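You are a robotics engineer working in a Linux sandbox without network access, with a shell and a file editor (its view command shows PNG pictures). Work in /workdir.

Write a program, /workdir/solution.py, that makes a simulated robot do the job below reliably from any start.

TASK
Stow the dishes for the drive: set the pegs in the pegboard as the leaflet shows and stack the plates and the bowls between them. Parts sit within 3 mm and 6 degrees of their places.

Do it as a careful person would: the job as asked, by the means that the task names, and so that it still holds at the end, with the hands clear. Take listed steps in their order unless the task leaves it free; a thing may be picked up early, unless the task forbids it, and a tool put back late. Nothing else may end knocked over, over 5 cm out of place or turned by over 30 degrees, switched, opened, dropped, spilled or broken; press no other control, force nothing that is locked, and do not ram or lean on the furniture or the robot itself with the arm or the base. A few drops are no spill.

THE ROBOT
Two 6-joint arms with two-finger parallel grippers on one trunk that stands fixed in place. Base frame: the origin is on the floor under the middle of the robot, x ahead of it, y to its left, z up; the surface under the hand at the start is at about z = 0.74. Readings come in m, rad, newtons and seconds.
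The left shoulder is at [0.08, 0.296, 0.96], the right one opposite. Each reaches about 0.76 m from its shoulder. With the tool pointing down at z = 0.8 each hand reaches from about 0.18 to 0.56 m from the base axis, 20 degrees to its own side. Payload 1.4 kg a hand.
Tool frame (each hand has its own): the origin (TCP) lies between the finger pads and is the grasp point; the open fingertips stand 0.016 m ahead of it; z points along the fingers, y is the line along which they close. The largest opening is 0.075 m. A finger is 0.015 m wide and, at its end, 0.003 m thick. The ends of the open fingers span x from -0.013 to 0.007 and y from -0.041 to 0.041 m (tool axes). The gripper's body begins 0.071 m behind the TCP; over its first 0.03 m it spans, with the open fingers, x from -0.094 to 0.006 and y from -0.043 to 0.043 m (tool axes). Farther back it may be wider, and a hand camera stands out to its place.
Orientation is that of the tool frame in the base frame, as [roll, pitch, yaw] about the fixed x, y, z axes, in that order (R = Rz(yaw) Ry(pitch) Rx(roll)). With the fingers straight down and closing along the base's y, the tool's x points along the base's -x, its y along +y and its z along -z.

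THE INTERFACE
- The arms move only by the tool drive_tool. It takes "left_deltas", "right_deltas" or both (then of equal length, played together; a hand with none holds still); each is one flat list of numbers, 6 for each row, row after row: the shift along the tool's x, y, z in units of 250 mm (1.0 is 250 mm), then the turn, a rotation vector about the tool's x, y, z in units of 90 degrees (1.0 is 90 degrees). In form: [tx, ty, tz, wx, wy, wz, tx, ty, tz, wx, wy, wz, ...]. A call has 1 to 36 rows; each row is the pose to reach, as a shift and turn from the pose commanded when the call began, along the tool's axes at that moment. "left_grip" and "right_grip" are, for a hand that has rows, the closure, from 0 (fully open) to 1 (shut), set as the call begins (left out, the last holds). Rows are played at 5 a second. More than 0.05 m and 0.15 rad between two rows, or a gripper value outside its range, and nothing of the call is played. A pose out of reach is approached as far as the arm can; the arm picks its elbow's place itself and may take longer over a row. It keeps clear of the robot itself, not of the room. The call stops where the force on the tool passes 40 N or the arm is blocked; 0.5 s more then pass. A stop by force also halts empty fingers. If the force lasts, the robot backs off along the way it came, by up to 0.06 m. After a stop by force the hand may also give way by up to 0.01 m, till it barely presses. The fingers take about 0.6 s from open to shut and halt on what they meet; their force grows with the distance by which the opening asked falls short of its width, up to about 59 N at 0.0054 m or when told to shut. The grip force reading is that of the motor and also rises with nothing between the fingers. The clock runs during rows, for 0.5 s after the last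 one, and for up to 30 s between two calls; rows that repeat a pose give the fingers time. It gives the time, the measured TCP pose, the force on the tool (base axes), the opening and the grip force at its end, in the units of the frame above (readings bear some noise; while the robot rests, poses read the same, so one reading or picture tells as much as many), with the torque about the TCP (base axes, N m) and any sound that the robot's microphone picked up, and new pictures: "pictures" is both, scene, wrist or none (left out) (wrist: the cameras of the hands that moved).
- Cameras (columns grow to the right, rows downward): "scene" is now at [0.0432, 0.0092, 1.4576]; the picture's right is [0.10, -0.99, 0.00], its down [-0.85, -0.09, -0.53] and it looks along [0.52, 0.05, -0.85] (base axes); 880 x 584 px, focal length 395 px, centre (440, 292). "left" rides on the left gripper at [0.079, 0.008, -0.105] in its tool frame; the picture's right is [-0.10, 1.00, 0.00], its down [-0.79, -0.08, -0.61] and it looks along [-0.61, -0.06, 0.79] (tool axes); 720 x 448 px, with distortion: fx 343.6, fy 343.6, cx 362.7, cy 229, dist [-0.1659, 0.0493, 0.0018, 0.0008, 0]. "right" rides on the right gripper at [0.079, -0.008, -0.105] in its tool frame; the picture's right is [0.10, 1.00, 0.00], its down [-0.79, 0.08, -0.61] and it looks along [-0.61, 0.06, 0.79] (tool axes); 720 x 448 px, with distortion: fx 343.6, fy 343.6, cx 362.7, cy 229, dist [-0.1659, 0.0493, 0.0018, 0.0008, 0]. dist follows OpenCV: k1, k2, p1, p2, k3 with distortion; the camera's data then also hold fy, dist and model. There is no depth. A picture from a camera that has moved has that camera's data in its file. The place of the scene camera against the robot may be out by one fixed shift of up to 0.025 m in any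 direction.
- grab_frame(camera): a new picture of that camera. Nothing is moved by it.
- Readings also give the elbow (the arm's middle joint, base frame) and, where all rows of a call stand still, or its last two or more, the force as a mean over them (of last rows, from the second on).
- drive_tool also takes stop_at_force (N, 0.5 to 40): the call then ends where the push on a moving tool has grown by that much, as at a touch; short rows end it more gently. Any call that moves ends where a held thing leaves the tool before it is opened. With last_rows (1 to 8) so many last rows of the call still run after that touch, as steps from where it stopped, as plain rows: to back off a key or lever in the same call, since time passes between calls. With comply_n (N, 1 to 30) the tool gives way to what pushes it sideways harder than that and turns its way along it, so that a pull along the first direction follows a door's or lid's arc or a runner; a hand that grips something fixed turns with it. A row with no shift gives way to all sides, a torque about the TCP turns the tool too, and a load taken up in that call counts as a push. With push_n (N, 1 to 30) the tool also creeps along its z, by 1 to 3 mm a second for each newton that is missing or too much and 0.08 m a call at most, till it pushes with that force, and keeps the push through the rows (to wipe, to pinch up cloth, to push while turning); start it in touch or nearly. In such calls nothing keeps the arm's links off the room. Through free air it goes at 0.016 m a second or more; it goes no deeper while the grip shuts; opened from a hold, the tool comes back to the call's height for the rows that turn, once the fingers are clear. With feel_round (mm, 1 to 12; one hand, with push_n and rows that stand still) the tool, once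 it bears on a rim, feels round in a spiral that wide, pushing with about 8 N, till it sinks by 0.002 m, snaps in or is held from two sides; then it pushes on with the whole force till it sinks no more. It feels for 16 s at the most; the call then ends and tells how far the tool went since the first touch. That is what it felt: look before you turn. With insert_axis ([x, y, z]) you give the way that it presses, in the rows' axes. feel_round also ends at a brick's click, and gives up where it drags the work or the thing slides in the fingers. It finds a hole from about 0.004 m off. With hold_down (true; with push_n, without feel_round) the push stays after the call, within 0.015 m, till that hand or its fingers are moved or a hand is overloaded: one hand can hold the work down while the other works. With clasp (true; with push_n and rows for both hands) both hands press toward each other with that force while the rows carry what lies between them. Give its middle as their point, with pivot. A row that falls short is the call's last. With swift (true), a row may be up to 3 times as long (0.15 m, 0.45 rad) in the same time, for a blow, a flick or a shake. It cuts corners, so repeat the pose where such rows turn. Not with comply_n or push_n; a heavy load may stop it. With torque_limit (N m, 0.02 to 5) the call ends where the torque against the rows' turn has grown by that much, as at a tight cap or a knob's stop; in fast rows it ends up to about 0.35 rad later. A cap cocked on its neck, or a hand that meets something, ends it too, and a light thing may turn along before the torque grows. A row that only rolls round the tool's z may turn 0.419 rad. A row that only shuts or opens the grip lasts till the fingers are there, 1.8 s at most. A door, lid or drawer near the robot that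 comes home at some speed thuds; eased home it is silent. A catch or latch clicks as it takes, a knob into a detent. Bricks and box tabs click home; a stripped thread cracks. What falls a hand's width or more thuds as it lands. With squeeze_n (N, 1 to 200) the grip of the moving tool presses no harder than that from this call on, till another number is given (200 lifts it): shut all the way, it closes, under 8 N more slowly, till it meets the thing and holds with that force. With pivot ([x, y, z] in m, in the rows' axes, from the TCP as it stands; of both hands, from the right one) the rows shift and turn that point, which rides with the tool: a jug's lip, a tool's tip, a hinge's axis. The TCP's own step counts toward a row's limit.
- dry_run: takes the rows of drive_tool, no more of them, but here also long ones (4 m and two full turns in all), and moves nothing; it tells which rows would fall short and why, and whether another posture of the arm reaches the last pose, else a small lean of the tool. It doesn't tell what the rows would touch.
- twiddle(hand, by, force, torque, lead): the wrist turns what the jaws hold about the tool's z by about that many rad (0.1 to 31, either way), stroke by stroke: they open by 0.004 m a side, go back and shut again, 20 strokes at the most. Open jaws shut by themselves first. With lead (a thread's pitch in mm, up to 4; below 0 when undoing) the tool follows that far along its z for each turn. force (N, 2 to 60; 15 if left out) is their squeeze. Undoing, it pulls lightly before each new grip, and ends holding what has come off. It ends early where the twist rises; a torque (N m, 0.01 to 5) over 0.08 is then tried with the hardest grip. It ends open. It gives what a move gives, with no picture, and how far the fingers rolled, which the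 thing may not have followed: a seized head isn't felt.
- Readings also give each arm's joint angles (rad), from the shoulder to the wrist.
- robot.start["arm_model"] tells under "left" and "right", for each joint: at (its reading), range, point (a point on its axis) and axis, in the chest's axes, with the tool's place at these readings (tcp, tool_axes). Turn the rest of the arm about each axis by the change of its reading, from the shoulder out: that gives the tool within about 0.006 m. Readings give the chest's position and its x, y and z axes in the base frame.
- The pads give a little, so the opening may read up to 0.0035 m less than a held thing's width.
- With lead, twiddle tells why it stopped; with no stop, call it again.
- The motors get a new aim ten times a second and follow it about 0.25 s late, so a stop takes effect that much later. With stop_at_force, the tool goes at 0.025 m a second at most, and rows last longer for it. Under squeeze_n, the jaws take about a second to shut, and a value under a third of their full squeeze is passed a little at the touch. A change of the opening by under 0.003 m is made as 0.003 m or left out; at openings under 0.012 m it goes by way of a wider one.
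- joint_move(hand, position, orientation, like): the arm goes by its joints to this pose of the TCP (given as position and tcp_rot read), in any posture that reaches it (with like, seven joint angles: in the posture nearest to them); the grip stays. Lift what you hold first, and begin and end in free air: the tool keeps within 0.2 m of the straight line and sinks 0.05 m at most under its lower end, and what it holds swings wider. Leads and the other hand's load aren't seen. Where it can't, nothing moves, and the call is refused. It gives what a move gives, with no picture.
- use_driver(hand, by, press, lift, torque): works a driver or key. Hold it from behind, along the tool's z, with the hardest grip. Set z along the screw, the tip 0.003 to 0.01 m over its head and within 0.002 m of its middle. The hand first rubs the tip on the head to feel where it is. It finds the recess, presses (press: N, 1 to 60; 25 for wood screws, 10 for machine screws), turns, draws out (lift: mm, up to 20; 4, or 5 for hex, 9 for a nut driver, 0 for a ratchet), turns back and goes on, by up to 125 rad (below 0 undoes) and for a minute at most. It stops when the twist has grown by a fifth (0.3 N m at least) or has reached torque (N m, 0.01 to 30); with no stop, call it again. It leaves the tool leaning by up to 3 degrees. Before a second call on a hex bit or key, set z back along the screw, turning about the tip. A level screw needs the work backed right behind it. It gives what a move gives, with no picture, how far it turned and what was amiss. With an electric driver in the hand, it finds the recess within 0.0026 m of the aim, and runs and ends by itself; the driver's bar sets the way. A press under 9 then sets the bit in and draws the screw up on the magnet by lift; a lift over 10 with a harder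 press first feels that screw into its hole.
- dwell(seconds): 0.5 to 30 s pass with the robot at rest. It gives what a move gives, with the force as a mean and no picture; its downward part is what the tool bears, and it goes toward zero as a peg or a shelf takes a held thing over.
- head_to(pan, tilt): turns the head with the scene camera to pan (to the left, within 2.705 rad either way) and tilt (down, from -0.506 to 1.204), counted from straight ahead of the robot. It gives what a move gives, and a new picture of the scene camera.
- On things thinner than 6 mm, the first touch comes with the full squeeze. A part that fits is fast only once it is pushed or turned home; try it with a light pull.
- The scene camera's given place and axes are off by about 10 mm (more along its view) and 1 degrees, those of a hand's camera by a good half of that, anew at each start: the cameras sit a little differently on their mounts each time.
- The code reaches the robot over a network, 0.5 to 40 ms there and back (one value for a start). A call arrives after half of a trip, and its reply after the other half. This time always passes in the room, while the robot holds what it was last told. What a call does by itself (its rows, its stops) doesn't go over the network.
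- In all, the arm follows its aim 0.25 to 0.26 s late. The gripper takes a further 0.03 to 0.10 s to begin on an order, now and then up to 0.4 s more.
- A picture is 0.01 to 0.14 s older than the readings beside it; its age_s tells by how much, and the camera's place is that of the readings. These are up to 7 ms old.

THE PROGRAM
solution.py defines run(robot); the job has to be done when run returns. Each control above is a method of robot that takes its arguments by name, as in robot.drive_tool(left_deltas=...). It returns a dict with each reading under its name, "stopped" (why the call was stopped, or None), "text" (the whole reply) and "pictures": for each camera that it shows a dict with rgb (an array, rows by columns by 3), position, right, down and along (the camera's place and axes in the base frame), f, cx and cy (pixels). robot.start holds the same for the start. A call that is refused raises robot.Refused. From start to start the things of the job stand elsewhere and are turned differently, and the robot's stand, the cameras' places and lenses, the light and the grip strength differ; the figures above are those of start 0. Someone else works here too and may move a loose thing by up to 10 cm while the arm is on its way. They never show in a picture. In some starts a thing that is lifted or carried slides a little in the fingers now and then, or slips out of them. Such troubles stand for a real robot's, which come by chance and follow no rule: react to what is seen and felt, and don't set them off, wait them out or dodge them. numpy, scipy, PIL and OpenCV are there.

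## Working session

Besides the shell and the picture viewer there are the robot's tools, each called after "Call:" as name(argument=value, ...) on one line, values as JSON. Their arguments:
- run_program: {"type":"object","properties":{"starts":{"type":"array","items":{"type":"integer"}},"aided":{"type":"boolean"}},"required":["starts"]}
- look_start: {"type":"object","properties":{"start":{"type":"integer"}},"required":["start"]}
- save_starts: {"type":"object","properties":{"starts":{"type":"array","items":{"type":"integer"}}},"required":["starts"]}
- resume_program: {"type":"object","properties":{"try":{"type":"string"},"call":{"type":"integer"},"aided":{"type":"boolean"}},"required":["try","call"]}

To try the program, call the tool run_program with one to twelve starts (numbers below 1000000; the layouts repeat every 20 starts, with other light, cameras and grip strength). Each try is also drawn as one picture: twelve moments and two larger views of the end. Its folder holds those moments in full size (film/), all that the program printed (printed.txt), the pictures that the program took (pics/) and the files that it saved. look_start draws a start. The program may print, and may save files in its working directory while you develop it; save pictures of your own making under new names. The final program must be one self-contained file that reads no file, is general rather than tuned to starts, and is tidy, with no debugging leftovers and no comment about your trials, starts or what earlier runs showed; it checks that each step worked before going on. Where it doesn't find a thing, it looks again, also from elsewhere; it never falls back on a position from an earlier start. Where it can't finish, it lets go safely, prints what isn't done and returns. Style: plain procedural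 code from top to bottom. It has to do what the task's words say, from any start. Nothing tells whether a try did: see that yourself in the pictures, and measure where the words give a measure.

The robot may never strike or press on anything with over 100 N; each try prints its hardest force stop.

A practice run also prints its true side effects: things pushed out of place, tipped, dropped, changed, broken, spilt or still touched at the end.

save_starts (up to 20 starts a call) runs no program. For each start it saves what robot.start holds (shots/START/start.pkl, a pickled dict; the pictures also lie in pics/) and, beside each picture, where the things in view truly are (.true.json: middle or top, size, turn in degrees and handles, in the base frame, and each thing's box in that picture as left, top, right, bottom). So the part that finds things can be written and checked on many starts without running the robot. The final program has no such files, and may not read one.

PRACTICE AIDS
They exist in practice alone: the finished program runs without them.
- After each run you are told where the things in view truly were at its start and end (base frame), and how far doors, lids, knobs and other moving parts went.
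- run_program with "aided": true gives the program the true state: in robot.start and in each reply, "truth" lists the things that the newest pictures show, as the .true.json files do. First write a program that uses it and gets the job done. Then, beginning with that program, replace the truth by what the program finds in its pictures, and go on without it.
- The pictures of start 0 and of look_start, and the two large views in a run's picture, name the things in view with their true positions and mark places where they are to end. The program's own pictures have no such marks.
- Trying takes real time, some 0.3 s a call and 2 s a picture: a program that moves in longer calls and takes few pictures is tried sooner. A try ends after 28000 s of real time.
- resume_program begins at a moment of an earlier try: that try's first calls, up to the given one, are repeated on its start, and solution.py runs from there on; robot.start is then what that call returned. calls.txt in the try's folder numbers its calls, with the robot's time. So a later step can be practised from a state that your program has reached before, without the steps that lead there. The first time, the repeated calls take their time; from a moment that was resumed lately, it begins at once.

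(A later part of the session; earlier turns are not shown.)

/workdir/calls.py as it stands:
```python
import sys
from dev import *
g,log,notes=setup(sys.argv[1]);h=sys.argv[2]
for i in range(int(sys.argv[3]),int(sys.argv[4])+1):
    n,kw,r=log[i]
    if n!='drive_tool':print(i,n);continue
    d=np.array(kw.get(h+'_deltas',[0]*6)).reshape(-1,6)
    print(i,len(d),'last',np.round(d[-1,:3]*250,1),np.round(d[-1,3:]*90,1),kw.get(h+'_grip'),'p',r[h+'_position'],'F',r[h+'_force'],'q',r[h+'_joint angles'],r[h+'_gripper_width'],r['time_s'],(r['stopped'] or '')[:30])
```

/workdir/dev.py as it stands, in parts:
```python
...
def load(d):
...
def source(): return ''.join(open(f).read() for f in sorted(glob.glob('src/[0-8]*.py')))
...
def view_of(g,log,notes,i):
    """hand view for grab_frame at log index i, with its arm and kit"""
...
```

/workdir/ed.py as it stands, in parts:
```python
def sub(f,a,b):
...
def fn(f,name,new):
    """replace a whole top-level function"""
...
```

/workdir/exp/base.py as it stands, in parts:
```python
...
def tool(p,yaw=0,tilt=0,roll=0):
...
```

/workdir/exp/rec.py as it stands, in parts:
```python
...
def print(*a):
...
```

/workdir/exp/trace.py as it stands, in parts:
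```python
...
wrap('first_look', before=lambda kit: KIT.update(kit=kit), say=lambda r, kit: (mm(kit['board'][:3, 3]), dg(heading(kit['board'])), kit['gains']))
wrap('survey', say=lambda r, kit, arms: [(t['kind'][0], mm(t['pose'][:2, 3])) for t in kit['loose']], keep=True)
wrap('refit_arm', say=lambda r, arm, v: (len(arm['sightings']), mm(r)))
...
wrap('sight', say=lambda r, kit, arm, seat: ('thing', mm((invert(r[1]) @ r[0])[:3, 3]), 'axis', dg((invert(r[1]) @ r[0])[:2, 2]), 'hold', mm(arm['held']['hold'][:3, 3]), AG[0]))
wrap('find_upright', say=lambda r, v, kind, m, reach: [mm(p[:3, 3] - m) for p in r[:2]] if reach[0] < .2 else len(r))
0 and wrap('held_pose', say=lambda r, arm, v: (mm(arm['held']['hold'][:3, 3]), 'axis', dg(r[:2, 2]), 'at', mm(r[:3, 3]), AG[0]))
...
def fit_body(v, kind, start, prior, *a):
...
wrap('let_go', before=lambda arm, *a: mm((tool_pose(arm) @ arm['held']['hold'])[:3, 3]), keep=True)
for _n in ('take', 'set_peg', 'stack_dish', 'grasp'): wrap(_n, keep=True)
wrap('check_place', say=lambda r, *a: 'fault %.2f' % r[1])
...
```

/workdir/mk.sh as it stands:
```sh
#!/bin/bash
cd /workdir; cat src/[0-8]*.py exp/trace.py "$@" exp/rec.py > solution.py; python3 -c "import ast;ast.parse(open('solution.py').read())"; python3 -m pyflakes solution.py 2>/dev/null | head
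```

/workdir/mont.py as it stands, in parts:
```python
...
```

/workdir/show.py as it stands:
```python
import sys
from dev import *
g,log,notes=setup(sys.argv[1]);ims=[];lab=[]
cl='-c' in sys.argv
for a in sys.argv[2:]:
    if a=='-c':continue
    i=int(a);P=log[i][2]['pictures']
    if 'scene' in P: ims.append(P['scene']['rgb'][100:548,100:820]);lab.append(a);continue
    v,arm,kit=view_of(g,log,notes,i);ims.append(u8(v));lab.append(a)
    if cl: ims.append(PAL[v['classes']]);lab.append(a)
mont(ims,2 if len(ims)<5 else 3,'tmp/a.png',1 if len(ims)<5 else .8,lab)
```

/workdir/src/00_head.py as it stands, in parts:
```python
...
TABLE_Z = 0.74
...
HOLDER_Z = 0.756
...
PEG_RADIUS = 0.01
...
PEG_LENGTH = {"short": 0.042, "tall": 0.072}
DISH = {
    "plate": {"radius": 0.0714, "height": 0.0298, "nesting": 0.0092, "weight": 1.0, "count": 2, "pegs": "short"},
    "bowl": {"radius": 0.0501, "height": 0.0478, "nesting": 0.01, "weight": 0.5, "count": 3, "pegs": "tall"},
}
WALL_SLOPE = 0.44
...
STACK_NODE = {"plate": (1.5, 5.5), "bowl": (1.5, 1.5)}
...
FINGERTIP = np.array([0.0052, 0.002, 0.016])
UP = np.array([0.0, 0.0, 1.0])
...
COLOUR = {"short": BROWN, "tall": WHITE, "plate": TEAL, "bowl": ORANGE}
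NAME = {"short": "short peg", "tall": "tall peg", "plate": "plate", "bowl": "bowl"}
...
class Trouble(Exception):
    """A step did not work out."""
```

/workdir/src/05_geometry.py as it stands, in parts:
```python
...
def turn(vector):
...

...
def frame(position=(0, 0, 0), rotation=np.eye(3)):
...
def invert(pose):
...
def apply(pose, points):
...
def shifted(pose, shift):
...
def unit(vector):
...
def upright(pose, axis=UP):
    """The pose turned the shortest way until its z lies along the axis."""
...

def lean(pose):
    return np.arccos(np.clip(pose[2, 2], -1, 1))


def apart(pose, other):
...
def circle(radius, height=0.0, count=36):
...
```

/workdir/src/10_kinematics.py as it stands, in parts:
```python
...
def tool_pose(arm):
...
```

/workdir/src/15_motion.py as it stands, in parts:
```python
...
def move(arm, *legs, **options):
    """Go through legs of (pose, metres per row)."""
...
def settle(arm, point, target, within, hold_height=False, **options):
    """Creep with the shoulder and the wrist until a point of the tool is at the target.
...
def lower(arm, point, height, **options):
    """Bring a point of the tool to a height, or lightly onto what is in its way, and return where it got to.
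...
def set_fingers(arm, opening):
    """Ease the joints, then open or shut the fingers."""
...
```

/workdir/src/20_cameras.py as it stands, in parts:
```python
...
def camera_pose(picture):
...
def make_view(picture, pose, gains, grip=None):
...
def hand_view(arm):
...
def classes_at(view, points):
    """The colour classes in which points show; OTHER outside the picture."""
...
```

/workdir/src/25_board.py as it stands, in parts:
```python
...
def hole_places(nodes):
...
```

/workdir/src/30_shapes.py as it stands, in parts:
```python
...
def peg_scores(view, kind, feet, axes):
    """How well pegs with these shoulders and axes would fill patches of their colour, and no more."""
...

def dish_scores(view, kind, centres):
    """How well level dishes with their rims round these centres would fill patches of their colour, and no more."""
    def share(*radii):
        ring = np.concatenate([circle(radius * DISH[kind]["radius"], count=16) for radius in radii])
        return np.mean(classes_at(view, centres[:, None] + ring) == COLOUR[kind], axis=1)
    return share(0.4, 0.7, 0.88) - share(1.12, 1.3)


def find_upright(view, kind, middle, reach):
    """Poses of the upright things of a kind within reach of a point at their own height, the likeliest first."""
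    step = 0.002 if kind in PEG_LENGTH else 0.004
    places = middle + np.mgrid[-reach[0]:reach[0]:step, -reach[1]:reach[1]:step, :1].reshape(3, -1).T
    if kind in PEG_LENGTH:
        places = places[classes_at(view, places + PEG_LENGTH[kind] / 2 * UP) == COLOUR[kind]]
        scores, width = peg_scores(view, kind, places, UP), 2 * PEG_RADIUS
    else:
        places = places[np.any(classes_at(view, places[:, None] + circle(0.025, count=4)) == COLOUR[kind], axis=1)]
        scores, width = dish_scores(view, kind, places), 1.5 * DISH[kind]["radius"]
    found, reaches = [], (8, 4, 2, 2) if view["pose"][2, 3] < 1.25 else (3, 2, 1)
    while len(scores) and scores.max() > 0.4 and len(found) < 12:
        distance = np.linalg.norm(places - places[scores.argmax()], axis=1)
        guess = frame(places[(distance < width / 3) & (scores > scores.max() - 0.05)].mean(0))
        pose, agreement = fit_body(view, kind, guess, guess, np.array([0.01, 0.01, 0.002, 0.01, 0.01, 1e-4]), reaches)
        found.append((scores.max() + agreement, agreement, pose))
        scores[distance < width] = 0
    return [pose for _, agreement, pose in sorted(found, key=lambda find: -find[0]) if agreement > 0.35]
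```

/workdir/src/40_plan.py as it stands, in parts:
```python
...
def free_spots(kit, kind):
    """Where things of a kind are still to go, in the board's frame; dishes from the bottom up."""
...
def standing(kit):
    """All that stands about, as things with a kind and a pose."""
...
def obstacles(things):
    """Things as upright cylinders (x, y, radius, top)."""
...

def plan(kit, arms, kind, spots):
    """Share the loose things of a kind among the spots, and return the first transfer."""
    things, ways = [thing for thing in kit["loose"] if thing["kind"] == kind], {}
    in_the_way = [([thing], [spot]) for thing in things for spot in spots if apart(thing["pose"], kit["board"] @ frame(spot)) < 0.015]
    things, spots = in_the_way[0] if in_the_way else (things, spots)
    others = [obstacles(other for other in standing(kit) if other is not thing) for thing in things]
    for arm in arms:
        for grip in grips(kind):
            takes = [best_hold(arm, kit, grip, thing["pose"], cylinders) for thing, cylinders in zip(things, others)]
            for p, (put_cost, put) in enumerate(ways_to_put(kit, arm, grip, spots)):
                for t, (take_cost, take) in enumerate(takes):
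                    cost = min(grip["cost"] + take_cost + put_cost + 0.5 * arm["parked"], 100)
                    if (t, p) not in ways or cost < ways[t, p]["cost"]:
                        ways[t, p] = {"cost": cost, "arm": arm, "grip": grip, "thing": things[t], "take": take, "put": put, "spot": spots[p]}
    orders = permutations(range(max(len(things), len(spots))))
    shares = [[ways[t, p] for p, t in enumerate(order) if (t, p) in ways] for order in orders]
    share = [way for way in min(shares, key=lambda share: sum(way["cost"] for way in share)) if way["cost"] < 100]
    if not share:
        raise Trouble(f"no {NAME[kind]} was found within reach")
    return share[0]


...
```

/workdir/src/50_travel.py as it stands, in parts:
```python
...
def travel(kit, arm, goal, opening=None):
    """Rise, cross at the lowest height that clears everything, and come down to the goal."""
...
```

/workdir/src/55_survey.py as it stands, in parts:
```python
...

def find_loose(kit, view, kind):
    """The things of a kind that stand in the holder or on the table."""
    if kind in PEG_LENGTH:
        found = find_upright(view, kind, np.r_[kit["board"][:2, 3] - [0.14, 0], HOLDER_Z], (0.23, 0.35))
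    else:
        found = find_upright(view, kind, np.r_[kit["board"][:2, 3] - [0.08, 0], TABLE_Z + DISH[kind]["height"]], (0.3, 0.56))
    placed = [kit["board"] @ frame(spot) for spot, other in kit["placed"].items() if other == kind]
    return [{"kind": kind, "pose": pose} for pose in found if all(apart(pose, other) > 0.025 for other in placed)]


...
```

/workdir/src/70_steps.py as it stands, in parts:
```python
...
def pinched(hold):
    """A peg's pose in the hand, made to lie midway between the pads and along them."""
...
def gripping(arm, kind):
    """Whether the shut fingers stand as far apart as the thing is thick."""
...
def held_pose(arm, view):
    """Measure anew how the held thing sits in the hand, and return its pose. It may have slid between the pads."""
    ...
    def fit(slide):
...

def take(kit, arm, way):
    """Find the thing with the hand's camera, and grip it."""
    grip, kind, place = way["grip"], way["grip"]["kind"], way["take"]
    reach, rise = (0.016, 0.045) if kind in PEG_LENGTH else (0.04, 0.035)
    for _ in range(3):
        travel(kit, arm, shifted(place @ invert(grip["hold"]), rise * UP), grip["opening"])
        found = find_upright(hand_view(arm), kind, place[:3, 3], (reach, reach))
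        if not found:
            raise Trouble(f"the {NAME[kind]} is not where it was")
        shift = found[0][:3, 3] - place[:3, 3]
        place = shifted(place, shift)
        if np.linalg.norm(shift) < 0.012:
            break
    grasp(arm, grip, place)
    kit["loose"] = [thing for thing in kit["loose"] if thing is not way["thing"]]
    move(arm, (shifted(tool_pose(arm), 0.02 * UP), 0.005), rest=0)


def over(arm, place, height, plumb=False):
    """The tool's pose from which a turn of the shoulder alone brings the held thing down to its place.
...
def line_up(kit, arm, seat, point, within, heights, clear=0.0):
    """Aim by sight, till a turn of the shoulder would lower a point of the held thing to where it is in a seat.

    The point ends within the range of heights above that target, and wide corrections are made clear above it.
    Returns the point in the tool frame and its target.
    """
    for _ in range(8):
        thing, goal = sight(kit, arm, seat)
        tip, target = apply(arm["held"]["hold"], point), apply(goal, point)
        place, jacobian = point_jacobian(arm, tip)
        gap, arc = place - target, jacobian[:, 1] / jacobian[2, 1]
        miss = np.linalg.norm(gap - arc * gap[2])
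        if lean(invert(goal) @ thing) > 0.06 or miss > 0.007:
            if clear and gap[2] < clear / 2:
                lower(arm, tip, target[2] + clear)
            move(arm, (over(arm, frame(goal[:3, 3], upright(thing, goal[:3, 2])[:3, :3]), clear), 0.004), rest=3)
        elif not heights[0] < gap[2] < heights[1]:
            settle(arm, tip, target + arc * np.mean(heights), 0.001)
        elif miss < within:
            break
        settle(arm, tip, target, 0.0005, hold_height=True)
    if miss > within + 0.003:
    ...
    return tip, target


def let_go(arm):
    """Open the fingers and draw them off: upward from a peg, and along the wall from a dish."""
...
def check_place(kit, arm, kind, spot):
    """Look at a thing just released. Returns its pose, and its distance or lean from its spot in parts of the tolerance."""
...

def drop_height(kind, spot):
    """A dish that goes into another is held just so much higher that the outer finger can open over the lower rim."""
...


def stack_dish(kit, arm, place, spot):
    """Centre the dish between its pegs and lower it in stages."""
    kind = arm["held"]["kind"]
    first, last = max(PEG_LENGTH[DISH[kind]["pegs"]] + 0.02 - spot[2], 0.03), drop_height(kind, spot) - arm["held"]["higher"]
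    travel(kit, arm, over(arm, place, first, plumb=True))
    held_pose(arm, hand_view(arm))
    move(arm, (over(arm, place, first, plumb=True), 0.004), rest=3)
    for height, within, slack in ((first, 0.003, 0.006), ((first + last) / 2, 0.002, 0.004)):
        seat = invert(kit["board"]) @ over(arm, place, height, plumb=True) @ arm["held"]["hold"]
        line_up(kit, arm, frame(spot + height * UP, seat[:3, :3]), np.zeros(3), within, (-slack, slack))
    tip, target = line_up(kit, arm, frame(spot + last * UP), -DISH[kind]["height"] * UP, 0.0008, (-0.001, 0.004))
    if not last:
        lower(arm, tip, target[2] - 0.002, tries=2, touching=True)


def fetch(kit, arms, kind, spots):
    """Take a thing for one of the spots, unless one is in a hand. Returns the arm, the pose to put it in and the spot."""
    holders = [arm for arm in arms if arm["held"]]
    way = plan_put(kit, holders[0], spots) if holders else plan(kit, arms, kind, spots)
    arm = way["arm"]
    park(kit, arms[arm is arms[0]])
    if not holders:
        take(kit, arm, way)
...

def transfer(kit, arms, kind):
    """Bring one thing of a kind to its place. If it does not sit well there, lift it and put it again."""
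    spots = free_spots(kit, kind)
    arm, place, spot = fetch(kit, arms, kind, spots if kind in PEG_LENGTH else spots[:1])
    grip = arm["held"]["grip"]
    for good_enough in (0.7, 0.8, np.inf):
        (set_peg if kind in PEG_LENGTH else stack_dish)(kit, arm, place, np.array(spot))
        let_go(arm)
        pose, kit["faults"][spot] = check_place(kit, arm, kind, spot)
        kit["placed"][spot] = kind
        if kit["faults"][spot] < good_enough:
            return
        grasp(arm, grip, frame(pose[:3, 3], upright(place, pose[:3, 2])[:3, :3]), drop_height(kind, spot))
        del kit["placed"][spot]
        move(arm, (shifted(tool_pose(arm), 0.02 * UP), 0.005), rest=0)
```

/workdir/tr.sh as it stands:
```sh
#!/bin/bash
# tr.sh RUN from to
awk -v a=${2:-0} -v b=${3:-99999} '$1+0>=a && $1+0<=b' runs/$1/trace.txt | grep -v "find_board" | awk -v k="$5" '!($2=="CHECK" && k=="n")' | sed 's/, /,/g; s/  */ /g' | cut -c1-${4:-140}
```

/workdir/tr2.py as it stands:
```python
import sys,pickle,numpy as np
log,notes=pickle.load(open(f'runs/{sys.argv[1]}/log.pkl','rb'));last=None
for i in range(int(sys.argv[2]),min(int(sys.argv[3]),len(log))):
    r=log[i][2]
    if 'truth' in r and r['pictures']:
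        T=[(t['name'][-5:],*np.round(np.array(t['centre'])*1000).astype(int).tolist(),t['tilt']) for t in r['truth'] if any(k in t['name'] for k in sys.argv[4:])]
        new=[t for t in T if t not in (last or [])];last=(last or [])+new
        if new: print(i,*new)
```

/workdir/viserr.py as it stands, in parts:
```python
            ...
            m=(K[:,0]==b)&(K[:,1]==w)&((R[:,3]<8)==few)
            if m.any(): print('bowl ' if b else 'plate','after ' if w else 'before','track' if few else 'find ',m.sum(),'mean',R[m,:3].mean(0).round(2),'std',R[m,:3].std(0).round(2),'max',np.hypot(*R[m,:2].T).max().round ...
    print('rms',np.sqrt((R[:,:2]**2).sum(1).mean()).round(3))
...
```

```bash
cd /workdir && ./tr.sh 025_start10 417 436 125; python3 calls.py 025_start10 left 425 433 | cut -c1-210; python3 show.py 025_start10 425 429 433 435
```

```text
417 track_board ([-0.2,0.2,-0.7],[0.1,0.0,0.1])
417 sight ('thing',[0.6,0.3,0.5],'axis',[-0.9,1.5],'hold',[10.6,-64.7,32.1],0.72)
418 track_board ([-0.1,0.0,-0.0],[-0.0,0.0,0.0])
418 sight ('thing',[0.5,0.4,13.1],'axis',[-1.8,1.1],'hold',[10.6,-64.7,32.1],0.72)
418 settle ([2.8,0.3],-11.6)
422 settle ([-0.5,0.1],0.2)
422 settle ([-0.5,0.1],-1.3)
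424 settle ([-0.1,-0.1],-1.2)
425 track_board ([0.6,0.5,0.9],[-0.1,-0.0,0.0])
425 sight ('thing',[-0.0,-0.3,0.3],'axis',[-1.3,1.2],'hold',[10.4,-65.2,32.6],0.57)
425 settle ([-0.4,1.0],-0.3)
428 settle ([-0.3,0.1],-0.1)
429 track_board ([0.2,0.5,-0.3],[0.1,0.0,0.1])
429 sight ('thing',[-0.3,-0.0,0.3],'axis',[-1.2,1.1],'hold',[10.4,-65.2,32.6],0.58)
429 let_go [622.3,149.0,798.3]
431 set_fingers (33.8,0.1)
433 track_board ([-0.2,1.8,0.4],[-0.0,-0.1,-0.1])
433 CHECK [-2.0,4.0,-0.4] [-0.2,-0.0] 0.96
435 track_board ([-0.0,0.1,-0.2],[0.0,-0.0,-0.1])
435 CHECK [-2.0,4.1,-0.4] [-0.2,-0.0] 0.79
435 check_place fault 1.66
436 settle ([-0.8,2.4],-0.5)
425 grab_frame
426 3 last [ 7.7  4.6 -1.5] [-1.5  1.7 -0.6] None p [0.6087, 0.2131, 0.7952] F [-1.2, 0.3, -4.9] q [0.056, 0.92, 0.0, 1.346, 0.274, 1.302, 0.295] 0.0019 574.3 
427 3 last [ 0.7  1.1 -0.1] [-0.4  0.1 -0.1] None p [0.6084, 0.2129, 0.7952] F [1.0, -0.1, -4.1] q [0.056, 0.92, 0.0, 1.346, 0.276, 1.304, 0.295] 0.0019 575.4 
428 3 last [-3.6 -0.2  0.6] [ 0.  -0.9  0.2] None p [0.6089, 0.2137, 0.7954] F [2.1, 0.2, -3.1] q [0.056, 0.918, 0.0, 1.346, 0.276, 1.306, 0.295] 0.0019 576.5 
429 grab_frame
430 2 last [ 0.9 -3.  -0.3] [1.  0.3 0. ] None p [0.6087, 0.2126, 0.7953] F [5.1, -0.4, -2.9] q [0.058, 0.918, 0.0, 1.346, 0.276, 1.304, 0.295] 0.0019 577.8 
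431 4 last [2.3 1.1 1.8] [-0.1  0.3 -0.1] 0.5466666666666666 p [0.6112, 0.2071, 0.8022] F [-1.1, -0.5, -2.0] q [0.061, 0.911, 0.0, 1.346, 0.265, 1.283, 0.298] 0.0338 579.1 
432 10 last [-16.5 -15.1 -40.8] [ 2.  -0.8  1.1] None p [0.6005, 0.2108, 0.8325] F [-1.2, -0.5, -4.2] q [0.052, 0.82, 0.0, 1.379, 0.326, 1.274, 0.288] 0.0338 581.6 
433 grab_frame
```

View /workdir/tmp/a.png

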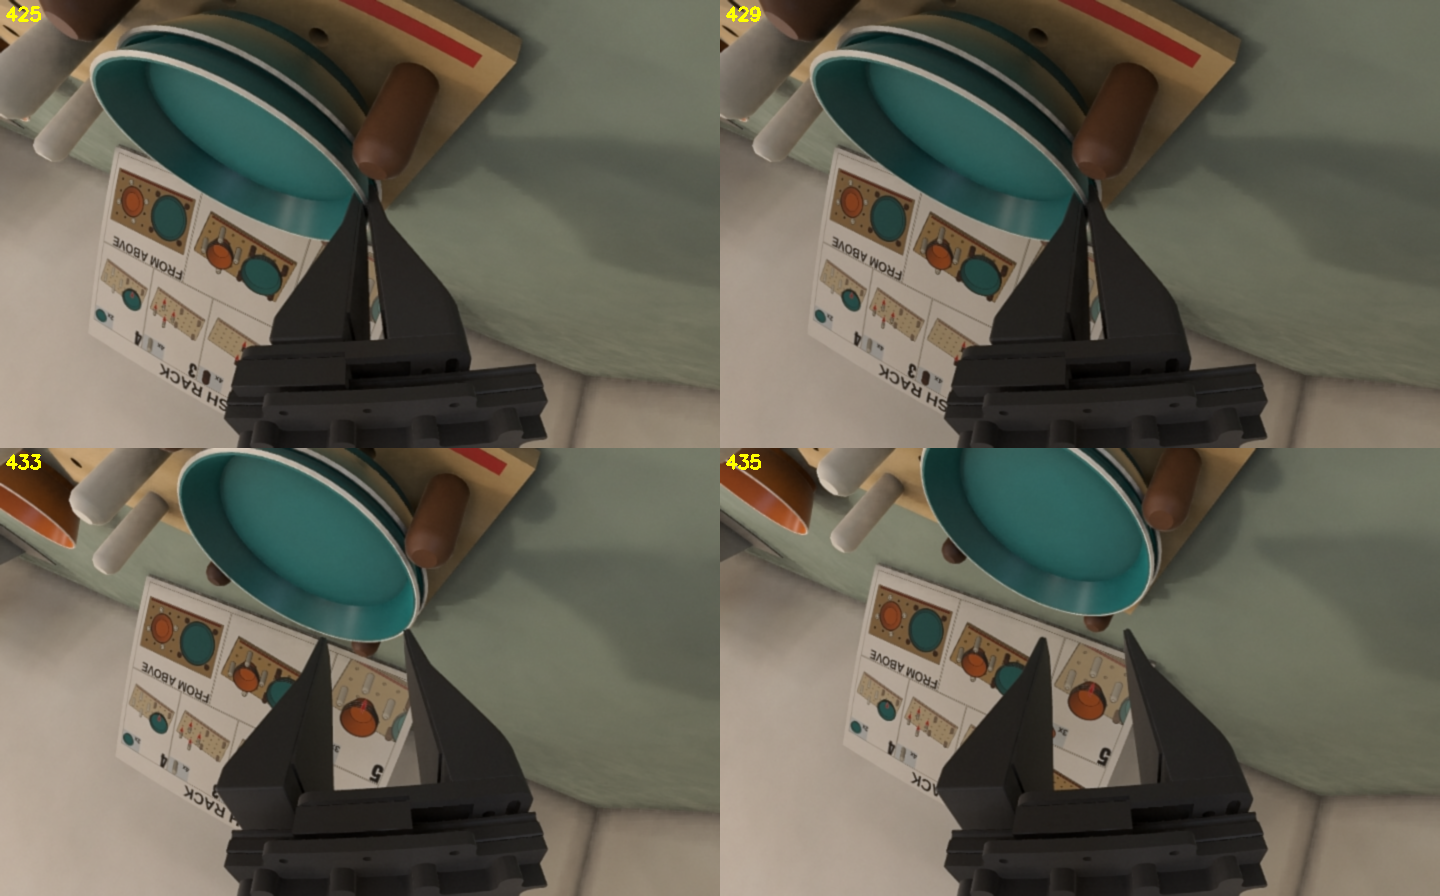

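```bash
cd /workdir && cat > rel4.py <<'E'
import sys,pickle,glob,re,numpy as np
from dev import source
exec(source())
rows=[]
for d in sorted(sum((glob.glob('runs/'+a+'*') for a in sys.argv[1:]),[])):
    log,notes=pickle.load(open(d+'/log.pkl','rb'));tr=open(d+'/trace.txt').read()
    for i,tag,n in notes:
        if tag!='let_go' or n['args'][0]['held']['kind'] not in DISH: continue
        arm=n['args'][0];h=arm['held'];kind=h['kind'];tool=tool_pose(arm);thing=tool@h['hold'];B=arm['board']
        cnt=sum(k==kind for k in n['kit']['placed'].values())
        if not cnt: continue
        lower_=B@frame(hole_places(STACK_NODE[kind])+(DISH[kind]['height']+DISH[kind]['nesting']*(cnt-1))*UP)
        side=-np.sign(h['hold'][1,3]);L=invert(lower_)@tool
        P=np.array([[x,side*(y+t),.016] for x in(-.008,.005) for y in np.linspace(.001,.017,33) for t in(0,.003)])
        Q=apply(L,P);r=np.hypot(Q[:,0],Q[:,1])-DISH[kind]['radius'];cl=Q[np.abs(r)<.001,2].min() if (np.abs(r)<.001).any() else np.nan
        depth=-apply(invert(h['hold']),[[x,side*.001,.016] for x in(-.008,.005)])[:,2].min()
        nm=arm['name']+'_position';jump=np.array(log[i+2][2][nm])-log[i+1][2][nm]
        m=re.search(r'^%d\s+CHECK \[([^\]]*)\]'%(i+4),tr,re.M);c=np.array(eval(m.group(1))) if m else np.zeros(3)*np.nan
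        out=(invert(B)@tool)[:2,3]-(invert(B)@thing)[:2,3];out/=np.linalg.norm(out)
        rows.append((kind,cl*1000,depth*1000,np.linalg.norm(jump)*1000,c[:2]@out,np.hypot(*c[:2]),h['higher'],d[5:],i))
pickle.dump(rows,open('tmp/rel4.pkl','wb'))
for kind in DISH:
    R=[r for r in rows if r[0]==kind];A=np.array([r[1:6] for r in R]);print(kind,len(R),'depth',np.percentile(A[:,1],[0,10,50,90,100]).round(1))
    for lo,hi in((-9,-3),(-3,-2),(-2,-1),(-1,0),(0,1),(1,2),(2,3),(3,20)):
        a=A[(A[:,0]>=lo)&(A[:,0]<hi)]
        if len(a):print(' clear',lo,hi,'n',len(a),'jump',np.sort(a[:,2]).round(1)[[len(a)//2,-1]],'outward mean %.1f'%np.nanmean(a[:,3]),'err',np.sort(a[:,4]).round(1)[-4:],'rms %.1f'%np.sqrt(np.nanmean(a[:,4]**2)))
    for r in R:
        if r[5]>2 or r[3]>3: print('   ',np.round(r[1:6],1),r[6:])
E
python3 rel4.py 021 025
```

```text
plate 27 depth [ 4.7  6.   9.7 11.5 12. ]
 clear -2 -1 n 1 jump [9.2 9.2] outward mean 4.5 err [4.5] rms 4.5
 clear 0 1 n 3 jump [ 9.7 11.1] outward mean 0.9 err [0.1 1.8 4.1] rms 2.6
 clear 1 2 n 9 jump [ 0.4 10.1] outward mean -0.2 err [0.4 0.6 0.7 1.4] rms 0.6
 clear 2 3 n 1 jump [0.2 0.2] outward mean -1.6 err [1.7] rms 1.7
 clear 3 20 n 13 jump [0.5 1.5] outward mean -0.0 err [1.3 1.5 2.1 2.8] rms 1.3
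    [ 0.3 11.4  9.7  0.1  1.8] (0.0, '021_start23', 362)
    [-1.1 11.5  9.2  4.5  4.5] (0.0, '025_start10', 429)
    [ 0.6  5.6 11.1  2.8  4.1] (0.005, '025_start10', 469)
    [3.1 4.7 0.6 1.5 2.1] (0.005, '025_start10', 512)
    [ 1.4 11.6 10.1 -0.8  1.4] (0.0, '025_start30', 409)
    [ 0.1 11.7  4.3 -0.   0.1] (0.0, '025_start37', 338)
    [4.1 9.5 0.5 1.2 2.8] (0.0, '025_start38', 400)
bowl 53 depth [ 2.4  6.9  9.5 10.8 13.8]
 clear -2 -1 n 1 jump [0.4 0.4] outward mean -3.2 err [3.3] rms 3.3
 clear 0 1 n 1 jump [0.1 0.1] outward mean -0.3 err [0.8] rms 0.8
 clear 1 2 n 5 jump [0.5 1.6] outward mean -0.0 err [0.3 0.4 0.8 1.2] rms 0.7
 clear 2 3 n 8 jump [0.2 0.3] outward mean -0.3 err [0.7 0.8 2.7 3.1] rms 1.6
 clear 3 20 n 38 jump [0.2 1.4] outward mean -0.3 err [1.9 2.7 3.7 4. ] rms 1.4
    [4.9 8.4 0.2 0.1 3.7] (0.0, '021_start22', 436)
    [ 2.8  9.4  0.1 -1.7  2.7] (0.0, '021_start33', 479)
    [ 3.2 10.1  0.5 -0.9  2.7] (0.0, '021_start5', 469)
    [ 2.8  5.9  0.3 -0.4  3.1] (0.005, '021_start5', 498)
    [ 3.5 10.3  0.4 -3.9  4. ] (0.0, '025_start35', 445)
    [-1.3 13.8  0.4 -3.2  3.3] (0.005, '025_start36', 1039)
```

```bash
cd /workdir && for x in "021_start22 436 bowl" "021_start33 479 bowl" "021_start5 469 bowl" "025_start35 445 bowl" "025_start38 400 plate"; do set -- $x; echo "== $1"; python3 tr2.py $1 $(($2-12)) $(($2+7)) $3 | cut -c1-150 | sed "s/' bowl', //g; s/'plate', //g"; ./tr.sh $1 $(($2-1)) $(($2+4)) | grep "sight\|CHECK"; done
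```

```text
== 021_start22
428 (494, 46, 778, 0) (418, -272, 764, 0) (494, 45, 790, 1)
434 (496, 44, 795, 1)
436 (496, 44, 794, 1)
440 (495, 46, 778, 0) (495, 47, 788, 0)
436 sight ('thing',[-0.9,-0.9,1.4],'axis',[-1.6,-0.6],'hold',[1.6,44.4,28.3],0.48)
440 CHECK [-2.5,2.7,0.5] [-0.7,-0.3] 0.86
== 021_start33
468 (467, -5, 778, 0) (469, -2, 810, 2) (556, -209, 764, 0)
470 (467, -4, 808, 1)
476 (467, -5, 794, 1)
479 (466, -4, 793, 1)
483 (468, -6, 788, 0)
479 sight ('thing',[-0.8,0.4,-0.1],'axis',[-1.0,0.6],'hold',[1.8,-44.6,27.4],0.78)
483 CHECK [1.5,-2.3,0.7] [-0.6,-0.2] 0.84
== 021_start5
457 (615, 88, 778, 0) (615, 91, 805, 0) (615, 89, 788, 0)
460 (617, 89, 805, 1)
469 (616, 89, 804, 1)
473 (616, 88, 798, 0)
469 sight ('thing',[-0.0,0.0,1.5],'axis',[-0.6,-0.1],'hold',[10.8,-44.3,23.1],0.68)
473 CHECK [0.8,-2.6,1.3] [-0.3,-0.6] 0.87
== 025_start35
434 (479, -70, 793, 1) (479, -67, 778, 0) (545, -235, 764, 0)
444 (478, -68, 795, 1)
449 (479, -66, 788, 0)
444 sight ('thing',[-0.1,1.8,1.7],'axis',[-0.4,0.5],'hold',[1.5,44.4,26.4],0.58)
449 CHECK [1.7,3.6,0.1] [-0.4,0.1] 0.78
== 025_start38
388 (441, 253, 769, 0) (442, 253, 798, 1)
395 (443, 251, 786, 0)
404 (439, 254, 778, 0)
400 sight ('thing',[1.0,-1.4,2.9],'axis',[-0.6,-0.1],'hold',[2.6,63.4,36.3],0.62)
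404 CHECK [-1.8,2.2,-0.3] [-0.3,-0.0] 0.69
```

```bash
cd /workdir && cat > slides3.py <<'E'
import sys,pickle,glob,re,numpy as np
from dev import source
exec(source())
for d in sorted(sum((glob.glob('runs/'+a+'*') for a in sys.argv[1:]),[])):
    log,notes=pickle.load(open(d+'/log.pkl','rb'));o=[];last=None;cur=None
    for i,tag,n in notes:
        if tag not in('hand_view','let_go'): continue
        h=n['args'][0]['held']
        if not h or np.allclose(h['hold'],h['taken']): continue
        tip=lambda H:apply(invert(H),[-.0015,0,.016])
        key=h['taken'].tobytes();ref=last if key==cur else h['taken'];cur=key
        dz=(tip(h['hold'])-tip(ref))[2]*1000;a=np.degrees(lean(invert(ref)@h['hold']))
        if abs(dz)>3 or a>6: o.append('%s%s:%.0f>%.0f,%.0fd'%(h['kind'][0],'*' if ref is h['taken'] else '',-1000*tip(ref)[2],-1000*tip(h['hold'])[2],a))
        last=h['hold']
    print(d[5:],'SLIP' if 'left the tool' in open(d+'/trace.txt').read() else '',*o)
E
python3 slides3.py 021 025 | cut -c1-200
```

```text
021_start11 
021_start12 
021_start18 SLIP
021_start20 
021_start21 
021_start22 
021_start23  s:-22>-21,7d
021_start33 
021_start39 
021_start4 
021_start5 
021_start9 
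025_start10 
025_start19  s:-24>-22,14d
025_start26 
025_start27 
025_start28 
025_start30 
025_start34 
025_start35 SLIP b*:-1>8,4d
025_start36 SLIP b:6>12,7d
025_start37 
025_start38  s*:-20>-26,0d s:-27>-24,0d s:-24>-27,0d s:-26>-23,0d s:-23>-31,3d
025_start50 
```

```bash
cd /workdir && cat > tmp/x.py <<'E'
from ed import *
fn('30','dish_scores','''
def dish_scores(view, kind, centres, rotation):
    """How well dishes with their rims round these centres would fill patches of their colour, and no more."""
    def share(*radii):
        ring = np.concatenate([circle(radius * DISH[kind]["radius"], count=16) for radius in radii]) @ rotation.T
        return np.mean(classes_at(view, centres[:, None] + ring) == COLOUR[kind], axis=1)
    return share(0.4, 0.7, 0.88) - share(1.12, 1.3)


def fit_fallen(view, kind, guess):
    """As fit_body, for a dish that may lie higher than guessed, and aslant."""
    ray, spread = guess[:3, 3] - view["pose"][:3, 3], np.array([0.02, 0.02, 0.02, 0.2, 0.2, 1e-4])
    starts = [shifted(guess, ray * rise / ray[2]) @ frame(rotation=turn(tilt))
              for rise in (0, 0.02) for tilt in (0 * UP, *circle(0.3, count=6))]
    fits = [fit_body(view, kind, start, start, spread, (10, 6, 3, 2, 1)) for start in starts]
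    return max(fits, key=lambda fit: fit[1] - 0.2 * lean(fit[0]))
''')
fn('30','find_upright','''
def find_things(view, kind, middle, reach):
    """Poses of the things of a kind that stand like a pose and within reach of it, the likeliest first."""
    step, rotation, close = 0.002 if kind in PEG_LENGTH else 0.004, middle[:3, :3], view["pose"][2, 3] < 1.25
    places = apply(middle, np.mgrid[-reach[0]:reach[0]:step, -reach[1]:reach[1]:step, :1].reshape(3, -1).T)
    if kind in PEG_LENGTH:
        places = places[classes_at(view, places + PEG_LENGTH[kind] / 2 * UP) == COLOUR[kind]]
        scores, width = peg_scores(view, kind, places, UP), 2 * PEG_RADIUS
    else:
        places = places[np.any(classes_at(view, places[:, None] + circle(0.025, count=4)) == COLOUR[kind], axis=1)]
        scores, width = dish_scores(view, kind, places, rotation), 1.5 * DISH[kind]["radius"]
    found, spread = [], np.array([0.01, 0.01, 0.002, 0.01, 0.01, 1e-4])
    while len(scores) and scores.max() > 0.4 and len(found) < 12:
        distance = np.linalg.norm(places - places[scores.argmax()], axis=1)
        guess = frame(places[(distance < width / 3) & (scores > scores.max() - 0.05)].mean(0), rotation)
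        pose, agreement = fit_body(view, kind, guess, guess, spread, (8, 4, 2, 2) if close else (3, 2, 1))
        if kind in DISH:
            fallen, support = fit_fallen(view, kind, guess)
            LOG.append((kind, close, scores.max(), pose, agreement, fallen, support))
        found.append((scores.max() + agreement, agreement, pose))
        scores[distance < width] = 0
    return [pose for _, agreement, pose in sorted(found, key=lambda find: -find[0]) if agreement > 0.35]
''')
sub('55','find_upright(view, kind, np.r_[kit["board"][:2, 3] - [0.14, 0], HOLDER_Z], (0.23, 0.35))','find_things(view, kind, frame([x - 0.14, y, HOLDER_Z]), (0.23, 0.35))')
sub('55','find_upright(view, kind, np.r_[kit["board"][:2, 3] - [0.08, 0], TABLE_Z + DISH[kind]["height"]], (0.3, 0.56))','find_things(view, kind, frame([x - 0.08, y, TABLE_Z + DISH[kind]["height"]]), (0.3, 0.56))')
sub('55','''    if kind in PEG_LENGTH:
        found = find_things''','''    x, y = kit["board"][:2, 3]
    if kind in PEG_LENGTH:
        found = find_things''')
sub('70','find_upright(hand_view(arm), kind, place[:3, 3], (reach, reach))','find_things(hand_view(arm), kind, place, (reach, reach))')
E
PYTHONPATH=.:$PYTHONPATH python3 tmp/x.py; cat > fall1.py <<'E'
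import sys,time
from dev import *
exec(source());G=globals();LOG=[]
def scene_view(log,notes,i,kit):
    p=log[i][2]['pictures']['scene'];return make_view(p,camera_pose(p)@kit['scene_fix'],kit['gains'])
def tru(log,i,kind): return [t for t in log[i][2]['truth'] if kind in t['name']]
if __name__=='__main__':
  out=[]
  for d in sorted(sum((glob.glob('runs/'+a+'*') for a in sys.argv[1:]),[])):
    log,notes=load(d[5:]);k0=[n for n in notes if n[1]=='transfer'][0];kit=k0[2]['kit']
    b=tru(log,k0[0],'pegboard')[0];off=kit['board'][:3,3]-[*b['centre'][:2],.754]
    idx=[n[0]+1 for n in notes if n[1]=='survey'][:4]+[len(log)-1]
    jobs=[(i,scene_view(log,notes,i,kit),None) for i in idx]
    for i,tag,n in notes:
        if tag=='take' and n['args'][2]['grip']['kind'] in DISH:
            j=next(j for j in range(i+1,len(log)) if log[j][0]=='grab_frame')
            if 'scene' not in log[j][2]['pictures']: jobs.append((j,view_of(G,log,notes,j)[0],n['args'][2]))
    for i,v,way in jobs:
        for kind in (DISH if way is None else [way['grip']['kind']]):
            LOG.clear();t0=time.time()
            find_loose({**kit,'placed':{}},v,kind) if way is None else find_things(v,kind,way['take'],(.04,.04))
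            for _,close,sc,p,a,f,s in LOG:
                T=tru(log,i,kind)
                if not T: out.append((d[5:],i,kind,close,sc,a,s,99,99,99,99,0,0));continue
                t=min(T,key=lambda t:np.linalg.norm((np.array(t['centre'])+off-f[:3,3])[:2])-t['centre'][2]);rim=np.array(t['centre'])+off+[0,0,DISH[kind]['height']/2]
                out.append((d[5:],i,kind,close,sc,a,s,1000*(p[2,3]-rim[2]),1000*(f[2,3]-rim[2]),1000*np.linalg.norm((f[:3,3]-rim)[:2]),np.degrees(lean(f)),t['tilt'],1000*(rim[2]-.74-DISH[kind]['height'])))
  pickle.dump(out,open('tmp/fall1.pkl','wb'))
  for close in (False,True):
    for kind in DISH:
        A=np.array([o[4:] for o in out if o[2]==kind and o[3]==close and o[9]<30 and o[11]<3])
        for nm,m in(('table',A[:,8]<3),('raised',A[:,8]>=3)):
            if m.any(): print(close,kind,nm,m.sum(),*[n+str(np.percentile(A[m,c],[0,50,100]).round(r).tolist()) for n,c,r in(('sc',0,2),('ag',1,2),('sup',2,2),('dz',4,0),('tilt',6,0))])
  for o in out:
    if o[9]>=30 or o[11]>=3: print(*o[:4],np.round(o[4:],1).tolist())
E
time python3 fall1.py 025_start3 025_start2 | cut -c1-200 | head -40
```

```text
False plate table 20 sc[0.96, 1.0, 1.0] ag[0.9, 0.98, 1.0] sup[0.91, 0.98, 1.0] dz[1.0, 2.0, 5.0] tilt[0.0, 0.0, 0.0]
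False plate raised 14 sc[1.0, 1.0, 1.0] ag[0.49, 0.52, 0.6] sup[0.95, 1.0, 1.0] dz[-2.0, -1.0, 1.0] tilt[0.0, 0.0, 1.0]
False bowl table 33 sc[0.73, 1.0, 1.0] ag[0.63, 0.85, 1.0] sup[0.66, 0.85, 1.0] dz[0.0, 3.0, 9.0] tilt[0.0, 0.0, 2.0]
False bowl raised 14 sc[0.94, 1.0, 1.0] ag[0.41, 0.46, 0.53] sup[0.57, 0.65, 0.8] dz[-13.0, -0.0, 4.0] tilt[0.0, 1.0, 10.0]
True plate table 18 sc[0.93, 0.98, 1.0] ag[0.74, 0.84, 0.97] sup[0.75, 0.85, 0.97] dz[-2.0, -0.0, 3.0] tilt[0.0, 1.0, 1.0]
True bowl table 27 sc[0.9, 0.98, 1.0] ag[0.8, 0.95, 1.0] sup[0.81, 0.95, 1.0] dz[-3.0, -1.0, 9.0] tilt[0.0, 0.0, 1.0]
True bowl raised 2 sc[0.44, 0.44, 0.45] ag[0.02, 0.04, 0.06] sup[0.36, 0.41, 0.47] dz[-52.0, -43.0, -34.0] tilt[10.0, 11.0, 12.0]
025_start35 374 bowl False [0.8, 0.6, 1.0, -17.1, -3.5, 6.4, 14.6, 15.0, 17.1]
025_start35 379 bowl False [0.8, 0.6, 1.0, -17.1, -3.5, 6.4, 14.5, 15.0, 17.1]
025_start35 377 bowl True [0.7, 0.3, 0.9, -19.4, -1.9, 5.7, 14.6, 15.0, 17.1]
025_start35 382 bowl True [0.6, 0.4, 1.0, -17.9, -2.2, 6.8, 14.5, 15.0, 17.1]
025_start36 690 bowl False [0.6, 0.1, 0.3, -194.2, -172.9, 105.1, 16.6, 28.0, 194.1]
025_start36 782 bowl False [0.6, 0.5, 0.7, -192.2, -157.1, 143.9, 21.7, 28.0, 192.1]
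025_start36 782 bowl False [0.5, 0.2, 0.3, -192.1, -188.9, 96.9, 14.6, 28.0, 192.1]
025_start36 1073 bowl True [0.4, 0.4, 0.5, -32.1, -27.2, 30.6, 6.8, 0.0, 34.1]
real	0m54.910s
user	0m53.376s
sys	0m0.981s
```

```bash
cd /workdir && cat > tmp/x.py <<'E'
from ed import *
sub('30','''        if kind in DISH:
            fallen, support = fit_fallen(view, kind, guess)
            LOG.append((kind, close, scores.max(), pose, agreement, fallen, support))
''','''        if kind in DISH and agreement < 0.75:
            fallen, support = fit_fallen(view, kind, guess)
            pose, agreement = (fallen, support) if support > agreement + 0.1 else (pose, agreement)
''')
sub('30','for rise in (0, 0.02) for tilt','for rise in (0, 0.02, 0.04) for tilt')
sub('40','''def plan(kit, arms, kind, spots):''','''def raised(kind, pose):
    """Whether a thing is a dish that lies on something other than the table."""
    return kind in DISH and pose[2, 3] > TABLE_Z + DISH[kind]["height"] + 0.007


def in_the_way(thing, place):
    """Whether a loose thing has to be moved before another of its kind is brought to a place."""
    kind, pose = thing["kind"], thing["pose"]
    return raised(kind, pose) or apart(pose, place) < (2 * DISH[kind]["radius"] if kind in DISH else 0.015)


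def plan(kit, arms, kind, spots):''')
sub('40','''    things, ways = [thing for thing in kit["loose"] if thing["kind"] == kind], {}
    in_the_way = [([thing], [spot]) for thing in things for spot in spots if apart(thing["pose"], kit["board"] @ frame(spot)) < 0.015]
    things, spots = in_the_way[0] if in_the_way else (things, spots)
    others = [obstacles(other for other in standing(kit) if other is not thing) for thing in things]
''','''    things, ways = [thing for thing in kit["loose"] if thing["kind"] == kind], {}
    urgent = [([thing], [spot]) for thing in things for spot in spots if in_the_way(thing, kit["board"] @ frame(spot))]
    things, spots = max(urgent, key=lambda pair: pair[0][0]["pose"][2, 3], default=(things, spots))
    others = [obstacles(other for other in standing(kit) if not alongside(other, thing)) for thing in things]
''')
sub('40','if not alongside(other, thing)) for thing in things]','if other["kind"] != kind or apart(other["pose"], thing["pose"]) > 0.015)\n              for thing in things]')
sub('55','''    placed = [kit["board"] @ frame(spot) for spot, other in kit["placed"].items() if other == kind]
    return [{"kind": kind, "pose": pose} for pose in found if all(apart(pose, other) > 0.025 for other in placed)]
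''','''    return [{"kind": kind, "pose": pose} for pose in found if not is_placed(kit, kind, pose, 0.02)]
''')
sub('55','''def find_loose(''','''def is_placed(kit, kind, pose, doubt):
    """Whether a thing that is seen at a pose, with some doubt about its height, is one that is in its place already."""
    places = [kit["board"] @ frame(spot) for spot, other in kit["placed"].items() if other == kind]
    return any(apart(pose, place) < 0.025 and pose[2, 3] < place[2, 3] + doubt for place in places)


def find_loose(''')
sub('55','''            break
    sides =''','''            break
    for kind in DISH:
        if sum(thing["kind"] == kind for thing in kit["loose"]) < wanted[kind] and kind in kit["placed"].values():
            # A dish that is seen nowhere else may have fallen into its stack.
            kit["loose"].append({"kind": kind, "pose": kit["board"] @ frame(free_spots(kit, kind)[0])})
    sides =''')
fn('70','grasp','''
def grasp(arm, grip, place, nested):
    """Come down on a thing and shut the fingers on it. A dish that sits in another is held nearer its rim."""
    kind, goal = grip["kind"], place @ invert(grip["hold"]) @ frame(-0.005 * nested * UP)
    move(arm, (shifted(goal, (0.035 if kind in PEG_LENGTH else 0.025) * place[:3, 2]), 0.006), (goal, 0.007))
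    settle(arm, np.zeros(3), goal[:3, 3], 0.0012)
    set_fingers(arm, 0.0)
    if not gripping(arm, kind):
        raise Trouble(f"the {NAME[kind]} was missed")
    hold = invert(tool_pose(arm)) @ place
    hold = pinched(hold) if kind in PEG_LENGTH else hold
    arm["held"] = {**grip, "grip": grip, "hold": hold, "taken": hold, "slide": (0,) * 6, "origin": place}
    move(arm, (shifted(tool_pose(arm), 0.02 * UP), 0.005), rest=0)
''')
fn('70','take','''
def take(kit, arm, way):
    """Find a loose thing with the hand's camera and lift it, unless it turns out to be in its place already."""
    grip, kind, place = way["grip"], way["grip"]["kind"], way["take"]
    reach, rise = (0.016, 0.045) if kind in PEG_LENGTH else (0.04, 0.035)
    for _ in range(3):
        travel(kit, arm, shifted(place @ invert(grip["hold"]), rise * UP), grip["opening"])
        found = find_things(hand_view(arm), kind, place, (reach, reach))
        if not found:
            raise Trouble(f"the {NAME[kind]} is not where it was")
        expected, place = place, aligned(place, found[0])
        if np.linalg.norm((place - expected)[:3, 3]) < 0.012:
            break
    kit["loose"] = [thing for thing in kit["loose"] if thing is not way["thing"]]
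    if not is_placed(kit, kind, place, 0.005):
        grasp(arm, grip, place, raised(kind, place) and lean(place) < 0.1)
''')
sub('05','''def lean(pose):''','''def aligned(pose, other):
    """The pose moved to where another is, and turned the shortest way until their z axes agree."""
    return frame(other[:3, 3], upright(pose, other[:3, 2])[:3, :3])


def lean(pose):''')
sub('70','over(arm, frame(goal[:3, 3], upright(thing, goal[:3, 2])[:3, :3]), clear)','over(arm, aligned(thing, goal), clear)')
fn('70','drop_height','''
def nests(kind, spot):
    """Whether a spot is that of a dish that goes into another."""
    return kind in DISH and spot[2] > DISH[kind]["height"] + 0.005


def drop_height(arm):
    """How far above its place the held dish has to be let go, for the outer finger to open clear of the rim below."""
    dish, tool = DISH[arm["held"]["kind"]], tool_pose(arm)
    tips = apply(tool, [[x, 0, FINGERTIP[2]] for x in (FINGERTIP[0], -0.008)]) - (tool @ arm["held"]["hold"])[:3, 3]
    depths = (dish["radius"] - np.hypot(*tips[:, :2].T)) * np.tan(WALL_SLOPE) - tips[:, 2]
    return max(depths.max() + 0.0035 - dish["nesting"], 0.0)
''')
fn('70','stack_dish','''
def stack_dish(kit, arm, place, spot):
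    """Centre the dish between its pegs and lower it in stages."""
    kind = arm["held"]["kind"]
    foot, first = -DISH[kind]["height"] * UP, max(PEG_LENGTH[DISH[kind]["pegs"]] + 0.02 - spot[2], 0.03)
    astray = (invert(arm["board"]) @ arm["held"]["origin"])[:3, 3] * [1, 1, 0] - spot * [1, 1, 0]
    travel(kit, arm, over(arm, place, first, plumb=True))
    held_pose(arm, hand_view(arm))
    move(arm, (over(arm, place, first, plumb=True), 0.004), rest=3)
    for height, within, slack in ((first, 0.003, 0.006), (first / 2 + 0.003, 0.002, 0.004)):
        seat = invert(kit["board"]) @ over(arm, place, height, plumb=True) @ arm["held"]["hold"]
        line_up(kit, arm, frame(spot + height * UP, seat[:3, :3]), np.zeros(3), within, (-slack, slack))
    if not nests(kind, spot):
        tip, target = line_up(kit, arm, frame(spot), foot, 0.0008, (-0.001, 0.004))
        lower(arm, tip, target[2] - 0.002, tries=2, touching=True)
        return
    if 0.0025 < np.linalg.norm(astray) < 0.015:
        # The dish sat off centre in this stack, so it is first used to push the one below the other way.
        line_up(kit, arm, frame(spot - 0.002 * unit(astray) + 0.001 * UP), foot, 0.001, (-0.001, 0.002))
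    for _ in range(2):
        line_up(kit, arm, frame(spot + drop_height(arm) * UP), foot, 0.0008, (-0.001, 0.002))
''')
fn('70','transfer','''
def transfer(kit, arms, kind):
    """Bring one thing of a kind to its place. If it does not sit well there, lift it and put it again."""
    spots = free_spots(kit, kind)
    arm, place, spot = fetch(kit, arms, kind, spots if kind in PEG_LENGTH else spots[:1])
    for good_enough in (0.7, 0.8, np.inf) if arm["held"] else ():
        grip = arm["held"]["grip"]
        (set_peg if kind in PEG_LENGTH else stack_dish)(kit, arm, place, np.array(spot))
        let_go(arm)
        pose, fault = check_place(kit, arm, kind, spot)
        if fault < good_enough:
            kit["placed"][spot], kit["faults"][spot] = kind, fault
            return
        grasp(arm, grip, aligned(place, pose), nests(kind, spot))
''')
E
PYTHONPATH=.:$PYTHONPATH python3 tmp/x.py; sed -i "s/find_upright', say=lambda r, v, kind, m, reach: \[mm(p\[:3, 3\] - m) for p in r\[:2\]\]/find_things', say=lambda r, v, kind, m, reach: [(mm(p[:3, 3] - m[:3, 3]), dg(lean(p))) for p in r[:2]]/; s/\[(t\['kind'\]\[0\], mm(t\['pose'\]\[:2, 3\])) for t in kit\['loose'\]\]/[(t['kind'][0], mm(t['pose'][:3, 3]), dg(lean(t['pose']))) for t in kit['loose']]/" exp/trace.py; ./mk.sh
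cat > tmp/y.py <<'E'
import sys,pickle,glob,re,numpy as np
from dev import source
exec(source())
Z=[];D=[]
for d in sorted(glob.glob('runs/021*')+glob.glob('runs/025*')):
    log,notes=pickle.load(open(d+'/log.pkl','rb'))
    for i,tag,n in notes:
        if tag=='grasp' and n['args'][1]['kind'] in DISH and apart(n['args'][2],n['kit']['board'])>.2: Z.append(1000*(n['args'][2][2,3]-.74-DISH[n['args'][1]['kind']]['height']))
        if tag=='let_go' and n['args'][0]['held']['kind'] in DISH and n['args'][0]['held']['kind'] in n['kit']['placed'].values():
            arm=n['args'][0];kind=arm['held']['kind'];cnt=sum(k==kind for k in n['kit']['placed'].values())
            h=(invert(arm['board'])@tool_pose(arm)@arm['held']['hold'])[2,3]-DISH[kind]['height']-cnt*DISH[kind]['nesting']
            D.append((d[5:],i,1000*drop_height(arm),1000*h))
print(np.percentile(Z,[0,2,10,50,90,98,100]).round(1))
R={(r[7],r[8]):r for r in pickle.load(open('tmp/rel4.pkl','rb'))}
A=np.array([(x[2],x[3],R[x[:2]][1],R[x[:2]][3],R[x[:2]][0]=='plate') for x in D if x[:2] in R])
print('need',np.percentile(A[:,0],[0,10,50,90,100]).round(1),'had',np.percentile(A[:,1],[0,10,50,90,100]).round(1),'clear-(had-need)',np.percentile(A[:,2]-A[:,1]+A[:,0],[0,10,50,90,100]).round(1))
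P=A[A[:,4]==1];print([(round(a[1]-a[0],1),round(a[3])) for a in P[np.argsort(P[:,1]-P[:,0])]][:14])
E
PYTHONPATH=.:$PYTHONPATH python3 tmp/y.py | sed 's/np.float64//g'
```

```text
[-4.3 -3.  -2.  -0.4  3.   5.1  9.3]
need [ 0.   1.9  5.7  8.1 10.1] had [-0.9  4.2  6.4  8.2 12.8] clear-(had-need) [0.5 2.7 3.1 3.6 5.9]
[((-4.1), 9), ((-2.9), 4), ((-2.8), 0), ((-2.6), 10), ((-2.3), 11), ((-2.0), 10), ((-1.8), 0), ((-1.6), 0), ((-1.6), 1), ((-1.5), 0), ((-1.4), 0), ((-1.4), 0), ((-1.3), 0), ((-0.9), 0)]
```

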